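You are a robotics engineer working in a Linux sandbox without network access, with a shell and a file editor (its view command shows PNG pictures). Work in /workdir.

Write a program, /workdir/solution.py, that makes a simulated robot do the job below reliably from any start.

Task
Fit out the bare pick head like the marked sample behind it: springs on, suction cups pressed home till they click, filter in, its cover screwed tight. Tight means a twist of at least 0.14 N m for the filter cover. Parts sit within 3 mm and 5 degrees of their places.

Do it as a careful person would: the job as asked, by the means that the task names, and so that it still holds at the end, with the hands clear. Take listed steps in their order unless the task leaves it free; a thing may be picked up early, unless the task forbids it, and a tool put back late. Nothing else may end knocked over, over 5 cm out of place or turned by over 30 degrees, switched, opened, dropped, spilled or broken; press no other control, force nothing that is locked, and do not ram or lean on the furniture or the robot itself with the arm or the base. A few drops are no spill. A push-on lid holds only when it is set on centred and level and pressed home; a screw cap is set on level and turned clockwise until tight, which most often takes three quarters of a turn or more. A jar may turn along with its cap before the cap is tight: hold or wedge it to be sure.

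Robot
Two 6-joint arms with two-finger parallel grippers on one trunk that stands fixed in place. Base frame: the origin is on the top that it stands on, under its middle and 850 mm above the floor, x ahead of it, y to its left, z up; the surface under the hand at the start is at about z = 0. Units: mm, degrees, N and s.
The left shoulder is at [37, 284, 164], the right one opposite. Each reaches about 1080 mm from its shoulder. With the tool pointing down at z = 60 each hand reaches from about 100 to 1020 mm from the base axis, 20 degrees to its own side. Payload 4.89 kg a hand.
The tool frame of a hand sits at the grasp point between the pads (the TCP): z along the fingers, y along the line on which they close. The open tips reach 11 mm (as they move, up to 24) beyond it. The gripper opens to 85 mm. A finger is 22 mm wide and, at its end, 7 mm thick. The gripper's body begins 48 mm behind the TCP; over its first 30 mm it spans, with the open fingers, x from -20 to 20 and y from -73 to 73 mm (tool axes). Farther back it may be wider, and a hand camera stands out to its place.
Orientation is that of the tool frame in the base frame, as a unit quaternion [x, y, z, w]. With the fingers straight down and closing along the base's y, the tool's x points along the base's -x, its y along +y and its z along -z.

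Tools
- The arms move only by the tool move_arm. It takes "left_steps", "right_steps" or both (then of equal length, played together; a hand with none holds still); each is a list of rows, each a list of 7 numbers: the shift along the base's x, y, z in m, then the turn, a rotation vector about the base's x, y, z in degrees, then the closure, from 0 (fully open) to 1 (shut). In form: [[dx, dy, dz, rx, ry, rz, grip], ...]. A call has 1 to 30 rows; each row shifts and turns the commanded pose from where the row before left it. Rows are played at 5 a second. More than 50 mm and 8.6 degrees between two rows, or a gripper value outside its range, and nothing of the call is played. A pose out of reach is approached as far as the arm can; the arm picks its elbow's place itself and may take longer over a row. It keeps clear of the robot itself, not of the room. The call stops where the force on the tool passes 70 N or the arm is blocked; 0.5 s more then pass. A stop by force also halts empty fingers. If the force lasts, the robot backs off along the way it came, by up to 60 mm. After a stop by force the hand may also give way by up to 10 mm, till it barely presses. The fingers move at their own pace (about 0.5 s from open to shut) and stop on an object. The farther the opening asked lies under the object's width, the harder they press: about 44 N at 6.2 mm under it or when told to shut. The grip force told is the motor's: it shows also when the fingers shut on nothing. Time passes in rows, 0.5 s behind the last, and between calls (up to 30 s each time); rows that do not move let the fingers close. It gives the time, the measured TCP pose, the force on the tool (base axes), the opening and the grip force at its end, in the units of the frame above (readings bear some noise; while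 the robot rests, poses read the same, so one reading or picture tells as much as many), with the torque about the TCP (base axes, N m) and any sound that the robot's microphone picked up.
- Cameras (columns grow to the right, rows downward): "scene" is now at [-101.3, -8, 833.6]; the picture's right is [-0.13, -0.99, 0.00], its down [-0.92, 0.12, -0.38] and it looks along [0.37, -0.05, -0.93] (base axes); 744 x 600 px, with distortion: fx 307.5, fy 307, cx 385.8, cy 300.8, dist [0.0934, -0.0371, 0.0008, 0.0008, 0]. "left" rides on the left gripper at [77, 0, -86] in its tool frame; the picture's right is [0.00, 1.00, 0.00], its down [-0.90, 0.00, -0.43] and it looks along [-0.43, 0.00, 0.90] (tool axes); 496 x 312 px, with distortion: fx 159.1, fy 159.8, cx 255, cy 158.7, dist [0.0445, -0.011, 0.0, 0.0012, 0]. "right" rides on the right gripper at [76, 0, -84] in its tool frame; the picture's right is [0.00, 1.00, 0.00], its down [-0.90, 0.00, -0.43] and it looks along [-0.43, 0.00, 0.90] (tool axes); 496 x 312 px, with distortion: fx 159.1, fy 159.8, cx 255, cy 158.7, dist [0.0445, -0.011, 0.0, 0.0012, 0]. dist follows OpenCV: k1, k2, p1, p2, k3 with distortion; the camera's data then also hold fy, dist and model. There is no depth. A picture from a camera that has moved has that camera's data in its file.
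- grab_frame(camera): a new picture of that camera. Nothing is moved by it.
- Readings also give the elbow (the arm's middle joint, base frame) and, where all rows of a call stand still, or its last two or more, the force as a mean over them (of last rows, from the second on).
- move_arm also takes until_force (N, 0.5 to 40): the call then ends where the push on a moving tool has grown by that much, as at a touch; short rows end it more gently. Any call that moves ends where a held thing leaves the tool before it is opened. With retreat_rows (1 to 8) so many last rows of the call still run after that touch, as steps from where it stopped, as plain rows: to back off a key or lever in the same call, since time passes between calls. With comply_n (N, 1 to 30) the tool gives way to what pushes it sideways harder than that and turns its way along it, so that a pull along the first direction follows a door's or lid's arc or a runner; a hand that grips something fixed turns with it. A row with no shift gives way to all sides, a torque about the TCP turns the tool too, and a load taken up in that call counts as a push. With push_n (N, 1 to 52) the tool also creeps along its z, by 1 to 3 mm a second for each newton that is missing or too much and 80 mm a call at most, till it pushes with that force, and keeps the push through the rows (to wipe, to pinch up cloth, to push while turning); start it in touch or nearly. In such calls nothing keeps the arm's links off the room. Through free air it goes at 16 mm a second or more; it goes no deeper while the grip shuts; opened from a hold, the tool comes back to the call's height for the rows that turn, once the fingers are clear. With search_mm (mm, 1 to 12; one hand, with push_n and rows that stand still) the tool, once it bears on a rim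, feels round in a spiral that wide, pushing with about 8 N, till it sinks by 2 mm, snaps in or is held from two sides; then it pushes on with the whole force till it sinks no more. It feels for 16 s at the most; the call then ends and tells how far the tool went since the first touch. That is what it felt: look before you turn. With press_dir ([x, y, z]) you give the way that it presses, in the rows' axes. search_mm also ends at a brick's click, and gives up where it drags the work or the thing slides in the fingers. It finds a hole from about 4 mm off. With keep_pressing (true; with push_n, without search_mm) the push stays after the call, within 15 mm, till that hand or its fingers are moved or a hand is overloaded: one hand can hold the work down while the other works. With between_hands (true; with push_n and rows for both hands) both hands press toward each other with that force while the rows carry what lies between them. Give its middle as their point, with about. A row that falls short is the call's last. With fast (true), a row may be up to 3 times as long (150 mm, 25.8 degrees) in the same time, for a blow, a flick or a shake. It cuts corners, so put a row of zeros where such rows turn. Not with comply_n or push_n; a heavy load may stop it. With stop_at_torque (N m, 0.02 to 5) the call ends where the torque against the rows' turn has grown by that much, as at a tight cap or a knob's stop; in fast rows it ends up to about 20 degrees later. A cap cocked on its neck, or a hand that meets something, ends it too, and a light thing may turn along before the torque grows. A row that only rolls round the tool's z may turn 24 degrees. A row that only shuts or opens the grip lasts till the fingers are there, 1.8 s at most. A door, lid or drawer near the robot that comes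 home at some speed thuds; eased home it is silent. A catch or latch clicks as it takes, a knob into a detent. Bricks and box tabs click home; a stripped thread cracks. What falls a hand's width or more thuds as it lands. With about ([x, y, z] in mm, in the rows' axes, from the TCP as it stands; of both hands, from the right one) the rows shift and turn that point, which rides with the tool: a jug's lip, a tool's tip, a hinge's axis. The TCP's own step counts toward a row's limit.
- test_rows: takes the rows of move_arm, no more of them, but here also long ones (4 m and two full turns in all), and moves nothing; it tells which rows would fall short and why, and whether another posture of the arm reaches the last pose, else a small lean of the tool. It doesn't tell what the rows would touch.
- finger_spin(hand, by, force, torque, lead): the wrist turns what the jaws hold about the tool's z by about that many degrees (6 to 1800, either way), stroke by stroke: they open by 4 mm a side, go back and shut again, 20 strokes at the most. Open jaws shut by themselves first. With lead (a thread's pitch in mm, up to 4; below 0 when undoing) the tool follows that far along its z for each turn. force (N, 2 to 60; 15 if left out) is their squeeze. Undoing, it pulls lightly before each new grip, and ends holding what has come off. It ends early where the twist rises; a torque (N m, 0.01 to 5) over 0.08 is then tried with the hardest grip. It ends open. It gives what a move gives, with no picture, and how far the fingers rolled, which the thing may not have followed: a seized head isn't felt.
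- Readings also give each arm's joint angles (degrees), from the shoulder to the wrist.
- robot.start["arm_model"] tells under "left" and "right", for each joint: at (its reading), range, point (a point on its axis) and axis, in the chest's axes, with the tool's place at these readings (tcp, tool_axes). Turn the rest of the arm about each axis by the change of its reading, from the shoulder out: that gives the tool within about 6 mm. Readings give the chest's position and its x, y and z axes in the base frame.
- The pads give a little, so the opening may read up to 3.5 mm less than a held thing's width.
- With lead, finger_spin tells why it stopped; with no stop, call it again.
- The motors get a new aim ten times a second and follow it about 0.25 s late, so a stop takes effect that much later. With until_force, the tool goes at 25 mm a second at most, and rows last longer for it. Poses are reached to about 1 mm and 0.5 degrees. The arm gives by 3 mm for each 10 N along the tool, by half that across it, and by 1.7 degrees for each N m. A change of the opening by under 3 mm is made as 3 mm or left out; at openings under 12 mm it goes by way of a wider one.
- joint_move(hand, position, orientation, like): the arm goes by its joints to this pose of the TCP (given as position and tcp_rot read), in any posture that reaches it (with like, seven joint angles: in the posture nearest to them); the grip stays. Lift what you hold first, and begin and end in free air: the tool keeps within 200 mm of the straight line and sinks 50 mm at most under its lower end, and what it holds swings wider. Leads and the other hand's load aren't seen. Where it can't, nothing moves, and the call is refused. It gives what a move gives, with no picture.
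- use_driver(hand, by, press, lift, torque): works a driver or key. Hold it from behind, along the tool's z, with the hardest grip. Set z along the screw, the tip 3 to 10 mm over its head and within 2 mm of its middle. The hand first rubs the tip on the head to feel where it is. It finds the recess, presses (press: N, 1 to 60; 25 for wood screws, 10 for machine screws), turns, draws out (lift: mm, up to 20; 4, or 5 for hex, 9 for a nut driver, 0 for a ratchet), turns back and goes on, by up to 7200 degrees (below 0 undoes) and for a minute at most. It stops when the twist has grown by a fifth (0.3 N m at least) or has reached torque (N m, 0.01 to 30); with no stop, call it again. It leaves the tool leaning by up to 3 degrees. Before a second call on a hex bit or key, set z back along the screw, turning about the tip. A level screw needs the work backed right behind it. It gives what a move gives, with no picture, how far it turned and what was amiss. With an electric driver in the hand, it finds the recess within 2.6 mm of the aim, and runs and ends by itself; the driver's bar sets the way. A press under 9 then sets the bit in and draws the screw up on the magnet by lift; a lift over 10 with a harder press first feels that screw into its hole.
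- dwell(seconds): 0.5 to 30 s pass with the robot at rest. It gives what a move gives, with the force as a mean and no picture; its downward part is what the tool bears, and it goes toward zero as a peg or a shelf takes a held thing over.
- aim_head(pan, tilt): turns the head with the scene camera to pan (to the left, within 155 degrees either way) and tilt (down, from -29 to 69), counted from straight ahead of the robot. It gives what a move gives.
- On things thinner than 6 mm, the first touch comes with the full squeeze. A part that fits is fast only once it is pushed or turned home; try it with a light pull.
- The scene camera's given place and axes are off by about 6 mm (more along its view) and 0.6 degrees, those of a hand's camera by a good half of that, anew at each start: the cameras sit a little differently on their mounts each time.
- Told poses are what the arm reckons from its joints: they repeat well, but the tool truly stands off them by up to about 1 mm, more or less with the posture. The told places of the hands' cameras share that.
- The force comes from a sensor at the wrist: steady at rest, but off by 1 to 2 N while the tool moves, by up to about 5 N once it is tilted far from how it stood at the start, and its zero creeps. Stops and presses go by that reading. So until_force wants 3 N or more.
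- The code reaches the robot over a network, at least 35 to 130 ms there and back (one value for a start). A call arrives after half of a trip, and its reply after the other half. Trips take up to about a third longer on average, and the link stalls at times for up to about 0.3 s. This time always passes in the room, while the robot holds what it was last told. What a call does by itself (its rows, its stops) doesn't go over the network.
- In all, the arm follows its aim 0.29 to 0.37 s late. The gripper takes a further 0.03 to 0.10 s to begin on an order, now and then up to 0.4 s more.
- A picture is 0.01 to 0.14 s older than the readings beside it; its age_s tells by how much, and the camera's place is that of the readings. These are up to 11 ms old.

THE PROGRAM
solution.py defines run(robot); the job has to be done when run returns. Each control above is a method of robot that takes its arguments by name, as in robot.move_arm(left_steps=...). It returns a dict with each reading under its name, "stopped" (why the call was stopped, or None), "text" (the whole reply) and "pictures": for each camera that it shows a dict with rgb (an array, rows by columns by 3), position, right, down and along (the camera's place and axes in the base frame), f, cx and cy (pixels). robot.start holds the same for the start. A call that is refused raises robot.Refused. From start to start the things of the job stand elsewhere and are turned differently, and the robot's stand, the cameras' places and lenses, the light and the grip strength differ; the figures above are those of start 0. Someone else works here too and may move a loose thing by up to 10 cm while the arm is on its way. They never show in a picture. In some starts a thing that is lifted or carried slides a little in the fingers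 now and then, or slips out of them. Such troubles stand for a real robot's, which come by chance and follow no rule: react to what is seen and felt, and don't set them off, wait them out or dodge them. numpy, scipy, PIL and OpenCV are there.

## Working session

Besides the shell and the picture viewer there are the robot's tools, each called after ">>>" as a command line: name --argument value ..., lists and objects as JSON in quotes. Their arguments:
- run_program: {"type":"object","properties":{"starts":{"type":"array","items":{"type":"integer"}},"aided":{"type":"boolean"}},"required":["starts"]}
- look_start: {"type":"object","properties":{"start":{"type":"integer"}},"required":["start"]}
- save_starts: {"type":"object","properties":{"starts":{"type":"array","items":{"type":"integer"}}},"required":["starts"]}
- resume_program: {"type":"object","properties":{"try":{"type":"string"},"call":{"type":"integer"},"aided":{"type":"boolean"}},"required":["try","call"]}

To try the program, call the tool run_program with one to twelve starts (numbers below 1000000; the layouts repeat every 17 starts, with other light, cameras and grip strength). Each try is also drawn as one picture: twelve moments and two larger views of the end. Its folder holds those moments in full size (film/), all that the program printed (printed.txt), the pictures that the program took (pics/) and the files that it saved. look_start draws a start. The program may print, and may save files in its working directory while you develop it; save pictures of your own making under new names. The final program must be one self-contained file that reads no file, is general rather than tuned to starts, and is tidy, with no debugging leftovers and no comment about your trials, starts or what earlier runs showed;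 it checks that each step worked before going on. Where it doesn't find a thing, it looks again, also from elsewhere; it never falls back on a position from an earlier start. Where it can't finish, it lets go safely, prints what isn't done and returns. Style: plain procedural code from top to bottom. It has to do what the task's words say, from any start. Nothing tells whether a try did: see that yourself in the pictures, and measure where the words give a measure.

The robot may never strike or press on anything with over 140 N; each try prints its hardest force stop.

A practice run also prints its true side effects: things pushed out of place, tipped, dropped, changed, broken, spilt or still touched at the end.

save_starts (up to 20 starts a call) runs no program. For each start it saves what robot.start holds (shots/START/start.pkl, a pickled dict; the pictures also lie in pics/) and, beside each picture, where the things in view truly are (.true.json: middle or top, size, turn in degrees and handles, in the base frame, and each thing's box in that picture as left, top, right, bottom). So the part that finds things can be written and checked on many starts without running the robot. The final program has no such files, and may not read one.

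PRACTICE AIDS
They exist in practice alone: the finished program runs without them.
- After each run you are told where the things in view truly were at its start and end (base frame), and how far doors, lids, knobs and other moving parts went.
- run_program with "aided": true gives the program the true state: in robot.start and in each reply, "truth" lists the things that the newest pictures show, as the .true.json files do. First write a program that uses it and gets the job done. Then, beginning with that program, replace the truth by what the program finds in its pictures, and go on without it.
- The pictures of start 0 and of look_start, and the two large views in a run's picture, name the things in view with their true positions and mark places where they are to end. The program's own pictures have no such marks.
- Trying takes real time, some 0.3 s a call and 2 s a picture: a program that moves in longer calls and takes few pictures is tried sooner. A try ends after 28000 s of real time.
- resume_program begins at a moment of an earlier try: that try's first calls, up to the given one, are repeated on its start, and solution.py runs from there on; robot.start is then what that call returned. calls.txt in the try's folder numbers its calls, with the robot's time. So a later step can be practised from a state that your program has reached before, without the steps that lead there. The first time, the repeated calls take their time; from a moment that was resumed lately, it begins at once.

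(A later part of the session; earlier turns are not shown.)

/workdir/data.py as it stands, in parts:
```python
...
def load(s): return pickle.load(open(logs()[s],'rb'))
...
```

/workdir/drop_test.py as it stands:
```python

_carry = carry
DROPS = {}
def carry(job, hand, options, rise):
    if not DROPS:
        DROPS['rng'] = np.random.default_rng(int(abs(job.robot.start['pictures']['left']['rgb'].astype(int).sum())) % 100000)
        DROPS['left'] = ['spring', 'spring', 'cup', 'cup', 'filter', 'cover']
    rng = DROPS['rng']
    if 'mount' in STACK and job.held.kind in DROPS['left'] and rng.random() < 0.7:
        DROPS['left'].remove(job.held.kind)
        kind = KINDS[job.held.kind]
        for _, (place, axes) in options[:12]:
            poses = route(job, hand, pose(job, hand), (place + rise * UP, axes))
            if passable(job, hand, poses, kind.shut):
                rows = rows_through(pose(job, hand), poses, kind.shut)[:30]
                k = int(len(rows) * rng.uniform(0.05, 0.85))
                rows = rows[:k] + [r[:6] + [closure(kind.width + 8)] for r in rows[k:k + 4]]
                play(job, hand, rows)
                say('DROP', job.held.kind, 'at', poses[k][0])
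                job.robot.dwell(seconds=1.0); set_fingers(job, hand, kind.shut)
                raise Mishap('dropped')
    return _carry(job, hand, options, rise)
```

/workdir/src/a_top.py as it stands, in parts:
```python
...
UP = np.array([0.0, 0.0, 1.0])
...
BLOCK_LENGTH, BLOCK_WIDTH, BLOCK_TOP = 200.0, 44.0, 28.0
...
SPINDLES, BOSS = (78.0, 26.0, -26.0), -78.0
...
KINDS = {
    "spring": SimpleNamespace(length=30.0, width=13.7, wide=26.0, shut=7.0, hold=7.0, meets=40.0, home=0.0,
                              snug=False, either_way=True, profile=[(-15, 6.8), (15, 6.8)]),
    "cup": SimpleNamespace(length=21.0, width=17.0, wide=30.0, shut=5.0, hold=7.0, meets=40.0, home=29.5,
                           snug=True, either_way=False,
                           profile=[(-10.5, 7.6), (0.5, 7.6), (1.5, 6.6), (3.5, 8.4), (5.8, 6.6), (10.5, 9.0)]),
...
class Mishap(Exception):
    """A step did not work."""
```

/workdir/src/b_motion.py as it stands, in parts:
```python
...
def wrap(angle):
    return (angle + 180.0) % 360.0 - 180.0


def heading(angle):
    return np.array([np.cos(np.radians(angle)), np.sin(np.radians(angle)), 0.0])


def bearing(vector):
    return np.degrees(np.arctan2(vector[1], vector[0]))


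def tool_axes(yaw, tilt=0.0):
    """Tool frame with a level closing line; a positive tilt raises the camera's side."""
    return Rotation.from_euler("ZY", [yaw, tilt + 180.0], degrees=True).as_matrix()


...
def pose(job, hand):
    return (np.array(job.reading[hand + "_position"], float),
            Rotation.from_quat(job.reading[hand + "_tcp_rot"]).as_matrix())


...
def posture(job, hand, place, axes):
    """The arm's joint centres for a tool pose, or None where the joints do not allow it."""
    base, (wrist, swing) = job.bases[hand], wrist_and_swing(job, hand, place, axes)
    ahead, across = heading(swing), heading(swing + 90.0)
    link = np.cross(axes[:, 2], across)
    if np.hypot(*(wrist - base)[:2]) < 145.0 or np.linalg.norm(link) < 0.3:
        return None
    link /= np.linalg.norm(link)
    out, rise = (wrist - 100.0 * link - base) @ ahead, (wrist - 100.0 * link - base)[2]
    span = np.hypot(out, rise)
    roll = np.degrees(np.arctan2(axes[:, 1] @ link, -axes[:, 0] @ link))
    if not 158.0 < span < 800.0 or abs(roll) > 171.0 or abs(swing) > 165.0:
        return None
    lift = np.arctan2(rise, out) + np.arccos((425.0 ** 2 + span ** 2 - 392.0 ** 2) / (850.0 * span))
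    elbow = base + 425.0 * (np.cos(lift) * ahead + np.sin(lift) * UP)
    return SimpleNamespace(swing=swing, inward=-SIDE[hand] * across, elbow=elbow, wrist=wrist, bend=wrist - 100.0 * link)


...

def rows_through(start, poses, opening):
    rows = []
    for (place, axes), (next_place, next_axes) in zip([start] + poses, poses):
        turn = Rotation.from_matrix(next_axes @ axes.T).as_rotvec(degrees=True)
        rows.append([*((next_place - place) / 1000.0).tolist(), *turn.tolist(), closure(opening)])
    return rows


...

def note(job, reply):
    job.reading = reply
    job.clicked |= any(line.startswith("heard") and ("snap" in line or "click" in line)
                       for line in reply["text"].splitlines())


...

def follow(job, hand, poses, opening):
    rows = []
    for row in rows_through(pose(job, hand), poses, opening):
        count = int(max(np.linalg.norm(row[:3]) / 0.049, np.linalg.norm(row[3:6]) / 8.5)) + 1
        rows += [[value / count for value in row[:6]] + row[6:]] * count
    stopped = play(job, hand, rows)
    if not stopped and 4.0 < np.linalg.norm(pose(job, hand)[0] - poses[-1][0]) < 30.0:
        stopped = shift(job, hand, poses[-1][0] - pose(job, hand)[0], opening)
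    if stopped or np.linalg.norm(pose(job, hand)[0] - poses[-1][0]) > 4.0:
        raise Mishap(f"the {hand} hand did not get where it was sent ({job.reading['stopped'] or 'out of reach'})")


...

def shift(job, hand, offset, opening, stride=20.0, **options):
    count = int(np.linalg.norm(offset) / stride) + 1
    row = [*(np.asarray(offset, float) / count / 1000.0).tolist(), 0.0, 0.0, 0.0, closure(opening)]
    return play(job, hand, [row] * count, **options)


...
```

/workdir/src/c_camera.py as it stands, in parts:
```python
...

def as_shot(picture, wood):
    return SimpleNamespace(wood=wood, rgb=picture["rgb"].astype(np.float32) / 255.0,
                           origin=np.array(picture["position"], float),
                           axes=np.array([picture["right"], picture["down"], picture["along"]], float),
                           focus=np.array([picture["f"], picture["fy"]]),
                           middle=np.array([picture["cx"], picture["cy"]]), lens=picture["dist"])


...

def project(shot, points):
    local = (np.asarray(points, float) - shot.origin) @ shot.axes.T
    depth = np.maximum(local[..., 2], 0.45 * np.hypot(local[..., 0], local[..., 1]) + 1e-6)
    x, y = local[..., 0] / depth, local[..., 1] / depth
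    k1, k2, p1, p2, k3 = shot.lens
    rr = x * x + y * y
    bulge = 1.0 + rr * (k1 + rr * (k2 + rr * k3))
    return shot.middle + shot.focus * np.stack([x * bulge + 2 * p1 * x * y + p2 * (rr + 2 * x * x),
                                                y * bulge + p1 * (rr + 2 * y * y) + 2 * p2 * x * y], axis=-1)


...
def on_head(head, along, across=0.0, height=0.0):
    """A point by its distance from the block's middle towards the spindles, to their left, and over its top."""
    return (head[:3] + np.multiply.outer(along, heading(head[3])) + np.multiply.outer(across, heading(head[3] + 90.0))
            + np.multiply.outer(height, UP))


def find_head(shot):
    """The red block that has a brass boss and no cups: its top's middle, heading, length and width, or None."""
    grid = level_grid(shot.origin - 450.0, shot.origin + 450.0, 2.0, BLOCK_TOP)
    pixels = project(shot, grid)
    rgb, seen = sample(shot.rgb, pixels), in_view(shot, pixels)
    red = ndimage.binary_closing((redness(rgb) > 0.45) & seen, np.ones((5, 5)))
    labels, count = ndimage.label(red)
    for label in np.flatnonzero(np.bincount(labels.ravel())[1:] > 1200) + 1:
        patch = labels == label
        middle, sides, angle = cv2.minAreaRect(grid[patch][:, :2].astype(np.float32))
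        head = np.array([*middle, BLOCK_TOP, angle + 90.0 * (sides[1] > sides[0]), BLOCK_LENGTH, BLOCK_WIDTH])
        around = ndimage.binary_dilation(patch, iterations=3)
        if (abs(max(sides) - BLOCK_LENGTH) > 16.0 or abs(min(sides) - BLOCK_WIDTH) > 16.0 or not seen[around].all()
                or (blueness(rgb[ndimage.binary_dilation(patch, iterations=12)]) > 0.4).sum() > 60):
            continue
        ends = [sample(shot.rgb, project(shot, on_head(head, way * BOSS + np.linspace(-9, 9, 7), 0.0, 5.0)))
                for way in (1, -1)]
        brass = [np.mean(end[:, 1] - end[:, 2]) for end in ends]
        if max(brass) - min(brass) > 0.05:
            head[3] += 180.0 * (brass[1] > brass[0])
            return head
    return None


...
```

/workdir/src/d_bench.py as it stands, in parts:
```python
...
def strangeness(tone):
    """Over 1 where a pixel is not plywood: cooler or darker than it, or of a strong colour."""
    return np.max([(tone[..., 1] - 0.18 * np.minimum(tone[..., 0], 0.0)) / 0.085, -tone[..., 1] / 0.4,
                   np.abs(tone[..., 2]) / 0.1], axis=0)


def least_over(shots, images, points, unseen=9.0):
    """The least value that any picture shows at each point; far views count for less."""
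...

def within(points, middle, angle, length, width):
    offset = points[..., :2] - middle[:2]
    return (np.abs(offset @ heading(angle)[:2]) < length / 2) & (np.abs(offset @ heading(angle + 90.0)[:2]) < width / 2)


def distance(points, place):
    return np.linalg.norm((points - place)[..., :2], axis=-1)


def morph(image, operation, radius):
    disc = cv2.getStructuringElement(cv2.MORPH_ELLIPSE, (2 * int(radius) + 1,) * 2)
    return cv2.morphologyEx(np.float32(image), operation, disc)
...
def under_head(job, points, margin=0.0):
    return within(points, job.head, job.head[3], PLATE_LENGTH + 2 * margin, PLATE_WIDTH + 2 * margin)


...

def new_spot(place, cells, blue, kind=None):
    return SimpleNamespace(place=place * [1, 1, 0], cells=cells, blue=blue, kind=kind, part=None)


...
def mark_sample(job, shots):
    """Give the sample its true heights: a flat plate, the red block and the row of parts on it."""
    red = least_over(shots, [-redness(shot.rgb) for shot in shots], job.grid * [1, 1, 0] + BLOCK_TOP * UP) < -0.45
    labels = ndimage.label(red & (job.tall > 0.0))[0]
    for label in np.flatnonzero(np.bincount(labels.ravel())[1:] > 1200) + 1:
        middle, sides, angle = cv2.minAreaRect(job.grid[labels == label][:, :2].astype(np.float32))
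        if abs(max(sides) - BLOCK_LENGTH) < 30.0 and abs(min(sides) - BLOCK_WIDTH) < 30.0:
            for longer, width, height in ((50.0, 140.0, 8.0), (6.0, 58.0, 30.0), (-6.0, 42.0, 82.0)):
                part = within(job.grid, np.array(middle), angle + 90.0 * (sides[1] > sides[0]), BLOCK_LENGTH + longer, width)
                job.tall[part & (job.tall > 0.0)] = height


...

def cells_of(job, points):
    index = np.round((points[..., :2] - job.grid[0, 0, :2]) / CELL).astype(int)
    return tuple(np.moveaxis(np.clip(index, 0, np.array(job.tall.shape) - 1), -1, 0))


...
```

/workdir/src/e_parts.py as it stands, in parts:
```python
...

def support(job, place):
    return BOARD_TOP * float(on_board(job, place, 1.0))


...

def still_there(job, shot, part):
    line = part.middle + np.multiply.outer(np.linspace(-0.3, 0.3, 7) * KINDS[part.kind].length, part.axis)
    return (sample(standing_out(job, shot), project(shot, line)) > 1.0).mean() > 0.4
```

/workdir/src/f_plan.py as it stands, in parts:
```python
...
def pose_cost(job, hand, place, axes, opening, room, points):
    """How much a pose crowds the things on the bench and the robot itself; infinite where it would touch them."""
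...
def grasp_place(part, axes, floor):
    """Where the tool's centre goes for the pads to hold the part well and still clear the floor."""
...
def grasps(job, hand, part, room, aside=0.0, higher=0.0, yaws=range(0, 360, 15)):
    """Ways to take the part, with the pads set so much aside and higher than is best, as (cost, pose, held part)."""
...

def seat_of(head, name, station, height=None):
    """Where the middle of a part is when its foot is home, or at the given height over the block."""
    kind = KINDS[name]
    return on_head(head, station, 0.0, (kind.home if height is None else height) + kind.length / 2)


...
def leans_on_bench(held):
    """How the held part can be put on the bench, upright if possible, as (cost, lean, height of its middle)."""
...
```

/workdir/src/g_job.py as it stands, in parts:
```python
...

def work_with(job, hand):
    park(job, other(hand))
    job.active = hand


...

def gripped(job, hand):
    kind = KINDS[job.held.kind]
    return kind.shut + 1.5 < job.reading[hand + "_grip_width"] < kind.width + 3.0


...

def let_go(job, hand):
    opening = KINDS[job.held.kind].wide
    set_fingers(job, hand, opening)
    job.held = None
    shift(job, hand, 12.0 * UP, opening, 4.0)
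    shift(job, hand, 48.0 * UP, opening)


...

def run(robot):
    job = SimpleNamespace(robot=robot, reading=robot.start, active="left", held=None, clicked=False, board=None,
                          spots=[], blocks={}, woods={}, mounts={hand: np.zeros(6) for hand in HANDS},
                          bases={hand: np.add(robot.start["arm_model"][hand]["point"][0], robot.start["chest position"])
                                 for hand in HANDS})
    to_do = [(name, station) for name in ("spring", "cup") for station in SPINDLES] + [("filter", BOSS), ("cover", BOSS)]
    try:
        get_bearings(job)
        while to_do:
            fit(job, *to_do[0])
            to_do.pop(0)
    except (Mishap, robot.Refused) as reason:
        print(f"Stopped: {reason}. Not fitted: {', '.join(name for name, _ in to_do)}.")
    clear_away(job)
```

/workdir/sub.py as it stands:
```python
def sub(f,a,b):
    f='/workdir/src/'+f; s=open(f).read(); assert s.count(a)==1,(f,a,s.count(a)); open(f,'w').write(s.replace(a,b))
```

```bash
cd /workdir; head -8 runs/047_start92/notes.txt | cut -c1-200; grep -B2 "pick RAISED.*not in the fingers" runs/0[2-5]*/notes.txt | grep -v "is_on\|^--\|survey" | cut -c6-16,27-190
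```

```text
 #2-46 t913 survey 1 -> None board ([295.8 235.7   8. ] 106.0) spots [(159, -125, 364), (258, -259, 392), (183, 227, 364), (319, 42, 736), (331, -206, 884), (308, 192, 0), (295, 235, 0), (283, 278, 0)
  #48-51 t928 inspect right -> True <cup [ 259.3 -259.5   10.5] [0. 0. 1.]> at [ 259.3 -259.5]
  #51-58 t942 pick right <cup <cup [ 259.3 -259.5   10.5] [0. 0. 1.]>> -> True <cup [ 0.3 -0.  19.6] 0.0> w 14.1 F 2 yaw -0 tilt 0
  #58-60 t945 carry right 20.5 -> [275.9 -26.1  87.6] yaw 60 tilt -0
     # 61 true in hand cup [ 0.6 -0.5 18.5] tilt 1 model [ 0.3 -0.  19.6]
 #58-69 t960 mount right -26.0 -> None stops [83, 38, 34]
 #69-72 t962 is_on right cup -26.0 -> True dev 
  #72-76 t970 touch_top right cup -26.0 -> -6.7 
022_start57-  #190-193 t236 inspect left -> True <cup [138.    2.9  10.5] [0. 0. 1.]> at [138.    2.9]
022_start57:   # 204 pick RAISED Mishap('the cup is not in the fingers')
023_start60-  #285-291 t370 put_down right -> None 
023_start60-  #294-297 t385 inspect left -> True <spring [125.1  55.6   6.8] [0.5 0.9 0. ]> at [125.1  55.6]
023_start60:   # 306 pick RAISED Mishap('the spring is not in the fingers')
026_start64-  #287-290 t338 inspect right -> True <cup [151.5  -7.4  10.5] [0. 0. 1.]> at [151.5  -7.4]
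026_start64:   # 295 pick RAISED Mishap('the cup is not in the fingers')
026_start66-  #536-539 t712 inspect left -> True <filter [112.2  81.8  13. ] [0. 0. 1.]> at [112.2  81.8]
026_start66-     # 545 ['pick'] move_arm stopped in row 3 (left hand): the held thing left the tool; the commanded pose is now the measured one []
026_start66:   # 546 pick RAISED Mishap('the filter is not in the fingers')
030_start81-  #250-256 t326 inspect right -> True <cup [ 128.  -220.2   10.5] [0. 0. 1.]> at [ 128.  -220.2]
030_start81:   # 263 pick RAISED Mishap('the cup is not in the fingers')
030_start82-  #318-321 t413 inspect right -> True <cup [ 124.7 -191.2   10.5] [0. 0. 1.]> at [ 124.7 -191.2]
030_start82:   # 326 pick RAISED Mishap('the cup is not in the fingers')
033_start84-  #565-567 t778 pick left <filter <filter [ 50.5 266.8  13. ] [0. 0. 1.]>> -> False 
033_start84-  #570-574 t797 inspect right -> True <filter [ 51.1 266.2  13. ] [0. 0. 1.]> at [ 51.1 266.2]
033_start84:   # 582 pick RAISED Mishap('the filter is not in the fingers')
033_start85-  #439-442 t634 inspect left -> True <cup [172.3   0.8   8.5] [0.3 1.  0. ]> at [172.3   0.8]
033_start85-  #442-442 t634 pick left <cup <cup [172.3   0.8   8.5] [0.3 1.  0. ]>> -> False 
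033_start85:   # 448 pick RAISED Mishap('the cup is not in the fingers')
033_start92-  #524-527 t736 inspect right -> True <cup [ 159.5 -125.8   10.5] [0. 0. 1.]> at [ 159.5 -125.8]
033_start92:   # 532 pick RAISED Mishap('the cup is not in the fingers')
048_start93-  #185-188 t221 inspect right -> True <cup [  98.6 -180.7   10.5] [0. 0. 1.]> at [  98.6 -180.7]
048_start93:   # 193 pick RAISED Mishap('the cup is not in the fingers')
054_start31-  #451-454 t583 inspect left -> True <cup [217.9  12.   10.5] [0. 0. 1.]> at [217.9  12. ]
054_start31:   # 459 pick RAISED Mishap('the cup is not in the fingers') 
054_start32-  #319-325 t372 put_down left -> None 
054_start32-  #325-328 t374 inspect left -> True <spring [171.7   1.3   6.8] [-0.2  1.   0. ]> at [171.7   1.3]
054_start32:   # 333 pick RAISED Mishap('the spring is not in the fingers') 
054_start34-  #641-644 t871 inspect left -> True <cup [209.4  45.6   8.5] [0.2 1.  0. ]> at [209.4  45.6]
054_start34-  #644-644 t871 pick left <cup <cup [209.4  45.6   8.5] [0.2 1.  0. ]>> -> False 
054_start34:   # 651 pick RAISED Mishap('the cup held by its ends is not in the fingers') 
```

```bash
cd /workdir; cat > t_r.py <<'EOF'
import glob,pickle,sys,numpy as np,collections
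for d in sorted(sum((glob.glob('runs/%s*/log.pkl'%p) for p in sys.argv[1:]),[])):
    L,J=pickle.load(open(d,'rb'))
    last={}
    for p in L[-6:]:
        hd=[t for t in p['truth'] if 'bare' in t['name']]
        for t in p['truth']:
            c=t['centre']
            if t['name'].startswith(('spindle','suction','filter')) and abs(c[0]-J['head'][0])<6 and 38<c[2]<72:
                a=c[1]-J['head'][1]; k=int(round((a+78)/52))
                last[(t['name'][:10],k)]=(t['tilt'],c[2])
    print(d[5:17],' '.join('%s%d:%s/%.0f'%(k[0][:2] if k[0][0]=='s' else k[0][7:9],k[1],v[0],v[1]) for k,v in sorted(last.items())))
EOF
python t_r.py 048 052 054
```

```text
048_start87/ ca0:0/48 co0:0/52 sp1:0/43 sp2:0/43 sp3:0/43 su1:0/68 su2:0/68 su3:0/68
048_start90/ ca0:0/48 co0:0/52 sp1:0/43 sp2:0/43 sp3:0/43 su1:0/68 su2:0/68 su3:0/68
048_start92/ ca0:0/48 co0:0/52 sp1:180/43 sp2:0/43 sp3:0/43 su1:0/68 su2:0/68 su3:0/68
048_start93/ ca0:0/48 co0:0/52 sp1:0/43 sp2:0/43 sp3:0/43 su1:0/68 su2:0/68 su3:0/68
048_start94/ ca0:0/48 co0:0/52 sp1:0/43 sp2:0/43 sp3:0/43 su1:0/68 su2:0/68 su3:0/68
048_start95/ ca0:0/48 co0:0/52 sp1:0/43 sp2:0/43 sp3:0/43 su1:0/68 su2:0/68 su3:0/68
048_start96/ ca0:0/48 co0:0/52 sp1:180/43 sp2:0/43 sp3:0/43 su1:0/68 su2:0/68 su3:0/68
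048_start97/ ca0:0/48 co0:0/52 sp1:0/43 sp2:0/43 sp3:0/43 su1:0/68 su2:0/68 su3:0/68
052_start90/ ca0:0/48 co0:0/52 sp1:0/43 sp2:0/43 sp3:0/43 su1:0/68 su2:0/68 su3:0/68
052_start92/ ca0:0/48 co0:0/52 sp1:180/43 sp2:0/43 sp3:0/43 su1:0/68 su2:0/68 su3:0/68
052_start94/ ca0:0/48 co0:0/52 sp1:0/43 sp2:0/43 sp3:0/43 su1:0/68 su2:0/68 su3:0/68
052_start95/ ca0:0/48 co0:0/52 sp1:0/43 sp2:0/43 sp3:0/43 su1:0/68 su2:0/68 su3:0/68
052_start96/ sp2:0/43 sp3:0/43
052_start97/ ca0:0/48 co0:0/52 sp1:0/43 sp2:0/43 sp3:0/43 su1:0/68 su2:0/68 su3:0/68
054_start17/ sp1:0/43 sp2:0/43 sp3:0/43 su2:0/68 su3:0/68
054_start18/ ca0:0/48 co0:0/52 sp1:0/43 sp2:0/43 sp3:0/43 su1:0/68 su2:0/68 su3:0/68
054_start19/ ca0:0/48 co0:0/52 sp1:0/43 sp2:0/43 sp3:0/43 su1:0/68 su2:0/68 su3:0/68
054_start21/ ca0:0/48 co0:0/52 sp1:0/43 sp2:0/43 sp3:0/43 su1:0/68 su2:0/68 su3:0/68
054_start22/ sp2:0/43 sp3:0/43
054_start31/ ca0:180/48 co0:0/52 sp1:0/43 sp2:180/43 sp3:0/43 su1:0/68 su2:0/68 su3:0/68
054_start32/ ca0:0/48 co0:0/52 sp1:180/43 sp2:180/43 sp3:0/43 su1:0/68 su2:0/68 su3:0/68
054_start34/ ca0:0/48 co0:0/52 sp1:180/43 sp2:0/43 sp3:0/43 su1:0/68 su2:0/68 su3:0/68
```

```bash
cd /workdir; awk 'length>120 {print FILENAME":"FNR": "$0}' src/[a-g]_*.py
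```

```text
src/a_top.py:50:                                               shut=kind.length - 5.0, hold=kind.width / 2) for name, kind in KINDS.items()})
src/b_motion.py:63:     return SimpleNamespace(swing=swing, inward=-SIDE[hand] * across, elbow=elbow, wrist=wrist, bend=wrist - 100.0 * link)
src/b_motion.py:108:         ends.append(np.array([np.hypot(*(place - base)[:2]), bearing(place - base), place[2], swing + wrap(yaw - swing), tilt]))
src/d_bench.py:92:     rim = middle + np.linspace(corners, np.roll(corners, 1, axis=0), 9).reshape(-1, 2) @ [heading(angle), heading(angle + 90.0)]
src/d_bench.py:140:     levels = [(height + 14.0) * (least_over(shots, shapes if height < 30.0 else high_shapes, places + height * UP) > 1.0)
src/d_bench.py:153:                 part = within(job.grid, np.array(middle), angle + 90.0 * (sides[1] > sides[0]), BLOCK_LENGTH + longer, width)
src/d_bench.py:165:     foreign = (least_over(shots, [strangeness(tone) for tone in all_tones], grid) > 1.0) & ~under_head(job, grid, 2.0) | rim
src/f_plan.py:138:             across += [(cost + best[0], grasp, held) for cost, grasp, held in grasps(job, hand, part, room, aside, higher)
src/f_plan.py:181:                     cost += min(120.0, *(pose_cost(job, hand, grasp_place(part, again, 0.0), again, kind.wide, room, points)
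src/g_job.py:432:     to_do = [(name, station) for name in ("spring", "cup") for station in SPINDLES] + [("filter", BOSS), ("cover", BOSS)]
```

```bash
cd /workdir; python - <<'EOF'
from sub import sub
sub('a_top.py','''hold=kind.width / 2) for name, kind in KINDS.items()})''','''hold=kind.width / 2)
              for name, kind in KINDS.items()})''')
sub('b_motion.py','''    out, rise = (wrist - 100.0 * link - base) @ ahead, (wrist - 100.0 * link - base)[2]
''','''    bend = wrist - 100.0 * link
    out, rise = (bend - base) @ ahead, (bend - base)[2]
''')
sub('b_motion.py','bend=wrist - 100.0 * link)','bend=bend)')
sub('b_motion.py','''        ends.append(np.array([np.hypot(*(place - base)[:2]), bearing(place - base), place[2], swing + wrap(yaw - swing), tilt]))
''','''        ends.append(np.r_[distance(place, base), bearing(place - base), place[2], swing + wrap(yaw - swing), tilt])
''')
sub('d_bench.py','''def distance(points, place):
    return np.linalg.norm((points - place)[..., :2], axis=-1)


''','')
sub('b_motion.py','''def tool_axes(yaw, tilt=0.0):''','''def distance(points, place):
    """How far the points are from a place, as seen from above."""
    return np.linalg.norm((points - place)[..., :2], axis=-1)


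def tool_axes(yaw, tilt=0.0):''')
sub('d_bench.py','''    rim = middle + np.linspace(corners, np.roll(corners, 1, axis=0), 9).reshape(-1, 2) @ [heading(angle), heading(angle + 90.0)]
''','''    sides = np.linspace(corners, np.roll(corners, 1, axis=0), 9).reshape(-1, 2)
    rim = middle + sides @ [heading(angle), heading(angle + 90.0)]
''')
sub('d_bench.py','''    levels = [(height + 14.0) * (least_over(shots, shapes if height < 30.0 else high_shapes, places + height * UP) > 1.0)
              for height in np.arange(20.0, 81.0, 12.0)]
    return np.max(levels, axis=0).clip(22.0)
''','''    heights = np.full(len(places), 22.0)
    for height in np.arange(20.0, 81.0, 12.0):
        heights[least_over(shots, shapes if height < 30.0 else high_shapes, places + height * UP) > 1.0] = height + 14.0
    return heights
''')
sub('d_bench.py','''            for longer, width, height in ((50.0, 140.0, 8.0), (6.0, 58.0, 30.0), (-6.0, 42.0, 82.0)):
                part = within(job.grid, np.array(middle), angle + 90.0 * (sides[1] > sides[0]), BLOCK_LENGTH + longer, width)
''','''            angle += 90.0 * (sides[1] > sides[0])
            for longer, width, height in ((50.0, 140.0, 8.0), (6.0, 58.0, 30.0), (-6.0, 42.0, 82.0)):
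                part = within(job.grid, np.array(middle), angle, BLOCK_LENGTH + longer, width)
''')
sub('d_bench.py','''    foreign = (least_over(shots, [strangeness(tone) for tone in all_tones], grid) > 1.0) & ~under_head(job, grid, 2.0) | rim
''','''    foreign = least_over(shots, [strangeness(tone) for tone in all_tones], grid) > 1.0
    foreign = (foreign & ~under_head(job, grid, 2.0)) | rim
''')
sub('f_plan.py','''            across += [(cost + best[0], grasp, held) for cost, grasp, held in grasps(job, hand, part, room, aside, higher)
                       for best in leans_on_bench(held)[:1]]
''','''            for cost, grasp, held in grasps(job, hand, part, room, aside, higher):
                across += [(cost + best[0], grasp, held) for best in leans_on_bench(held)[:1]]
''')
sub('f_plan.py','''                    cost += min(120.0, *(pose_cost(job, hand, grasp_place(part, again, 0.0), again, kind.wide, room, points)
                                         for again in (tool_axes(yaw, 55.0), tool_axes(yaw + 180.0, -35.0))))
''','''                    retakes = [pose_cost(job, hand, grasp_place(part, again, 0.0), again, kind.wide, room, points)
                               for again in (tool_axes(yaw, 55.0), tool_axes(yaw + 180.0, -35.0))]
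                    cost += min(120.0, *retakes)
''')
sub('g_job.py','''    to_do = [(name, station) for name in ("spring", "cup") for station in SPINDLES] + [("filter", BOSS), ("cover", BOSS)]
''','''    to_do = [*itertools.product(("spring", "cup"), SPINDLES), ("filter", BOSS), ("cover", BOSS)]
''')
sub('b_motion.py','''    if stopped or np.linalg.norm(pose(job, hand)[0] - poses[-1][0]) > 4.0:
        raise Mishap(f"the {hand} hand did not get where it was sent ({job.reading['stopped'] or 'out of reach'})")
''','''    if stopped and job.held and "left the tool" in job.reading["stopped"]:
        raise Mishap(f"the {job.held.kind} has slipped out of the fingers")
    if stopped or np.linalg.norm(pose(job, hand)[0] - poses[-1][0]) > 4.0:
        raise Mishap(f"the {hand} hand did not get where it was sent")
''')
EOF
awk 'length>120 {print FILENAME":"FNR": "$0}' src/[a-g]_*.py; ./build.sh final; python - <<'EOF'
# unused names
import ast,re
src=open('/workdir/solution.py').read()
t=ast.parse(src)
for n in t.body:
    names=[]
    if isinstance(n,(ast.FunctionDef,ast.ClassDef)): names=[n.name]
    elif isinstance(n,ast.Assign): names=[x.id for x in ast.walk(n) if isinstance(x,ast.Name) and isinstance(x.ctx,ast.Store)]
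    for k in names:
        if len(re.findall(r'\b%s\b'%k,src))<2: print('unused',k)
    if isinstance(n,ast.FunctionDef):
        st={x.id for x in ast.walk(n) if isinstance(x,ast.Name) and isinstance(x.ctx,ast.Store)}|{a.arg for a in n.args.args}
        ld={x.id for x in ast.walk(n) if isinstance(x,ast.Name) and isinstance(x.ctx,ast.Load)}
        u=st-ld-{'_'}
        if u: print(n.name,'unused locals',u)
        # defaults never overridden are reported by hand
print([n.name for n in t.body if isinstance(n,ast.FunctionDef) and not ast.get_docstring(n)])
EOF
```

```text
find_head unused locals {'count'}
unused run
['other', 'wrap', 'heading', 'bearing', 'yaw_and_tilt', 'pose', 'line_gap', 'closure', 'rows_through', 'note', 'follow', 'shift', 'set_fingers', 'as_shot', 'look', 'project', 'sample', 'level_grid', 'redness', 'blueness', 'within', 'morph', 'on_board', 'under_head', 'new_spot', 'pegs', 'cells_of', 'support', 'standing', 'still_there', 'cheapest_first', 'work_with', 'forget', 'gripped', 'check_grip', 'let_go', 'nearest_hands', 'run']
```

```bash
cd /workdir; grep -n "seat_of(" src/[a-g]_*.py | cut -c1-170; python - <<'EOF'
from sub import sub
sub('c_camera.py','labels, count = ndimage.label(red)','labels = ndimage.label(red)[0]')
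sub('f_plan.py','''def seat_of(head, name, station, height=None):
    """Where the middle of a part is when its foot is home, or at the given height over the block."""
    kind = KINDS[name]
    return on_head(head, station, 0.0, (kind.home if height is None else height) + kind.length / 2)
''','''def seat_of(head, name, station):
    """Where the middle of a part is when it is home on its station."""
    return on_head(head, station, 0.0, KINDS[name].home + KINDS[name].length / 2)
''')
def doc(f, head, text): sub(f, head + '\n', head + '\n    """' + text + '"""\n')
doc('b_motion.py','def rows_through(start, poses, opening):','The rows that take the tool from the start through the poses.')
doc('b_motion.py','def note(job, reply):','Keep the newest readings, and remember whether a click was heard.')
doc('b_motion.py','def follow(job, hand, poses, opening):','Move through the poses and check that the hand has got to the last.')
doc('b_motion.py','def shift(job, hand, offset, opening, stride=20.0, **options):','Move in a straight line, by so much a row; tells whether the move was stopped.')
doc('c_camera.py','def as_shot(picture, wood):',"A picture with its camera's data and the colour that plywood has in that camera.")
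doc('c_camera.py','def project(shot, points):','The pixels at which the points show in the picture.')
doc('d_bench.py','def within(points, middle, angle, length, width):','Which points lie in a rectangle, as seen from above.')
doc('d_bench.py','def new_spot(place, cells, blue, kind=None):','A place where something small is; which part it is, and how it stands or lies, is made out later.')
doc('d_bench.py','def cells_of(job, points):',"The indices of the map's cells under the points.")
doc('e_parts.py','def support(job, place):','The height of what a part at this place rests on.')
doc('e_parts.py','def still_there(job, shot, part):','Whether the picture shows something where the part was seen.')
doc('g_job.py','def work_with(job, hand):','Make this the working hand, with the other one out of its way.')
doc('g_job.py','def gripped(job, hand):',"Whether the fingers' opening fits the part that they should be holding.")
doc('g_job.py','def let_go(job, hand):','Open the fingers and draw them up off the part.')
doc('g_job.py','def run(robot):',"Fit the parts in the task's order, say what could not be done, and leave the hands clear.")
EOF
./build.sh drop_test.py
```

```text
src/f_plan.py:99:def seat_of(head, name, station, height=None):
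src/f_plan.py:113:            ways = settings(job, hand, held, seat_of(job.head, part.kind, station), 0.0, room)
src/g_job.py:282:    seat, way = seat_of(job.head, held.kind, station), kind.meets - kind.home
src/g_job.py:285:    home = seat_of(sight_head(job, hand), held.kind, station) - axes @ held.middle
src/g_job.py:310:    top = seat_of(job.blocks[hand], name, station) + (-10.0 if name == "cover" else kind.length / 2) * UP
src/g_job.py:335:    top = seat_of(job.blocks[hand], name, station) + KINDS[name].length / 2 * UP
src/g_job.py:354:    grip = seat_of(job.blocks[hand], "cover", BOSS) + (kind.length / 2 - 18.0) * UP
src/g_job.py:356:    place += (seat_of(sight_head(job, hand), "cover", BOSS) - grip) * [1, 1, 0]
```

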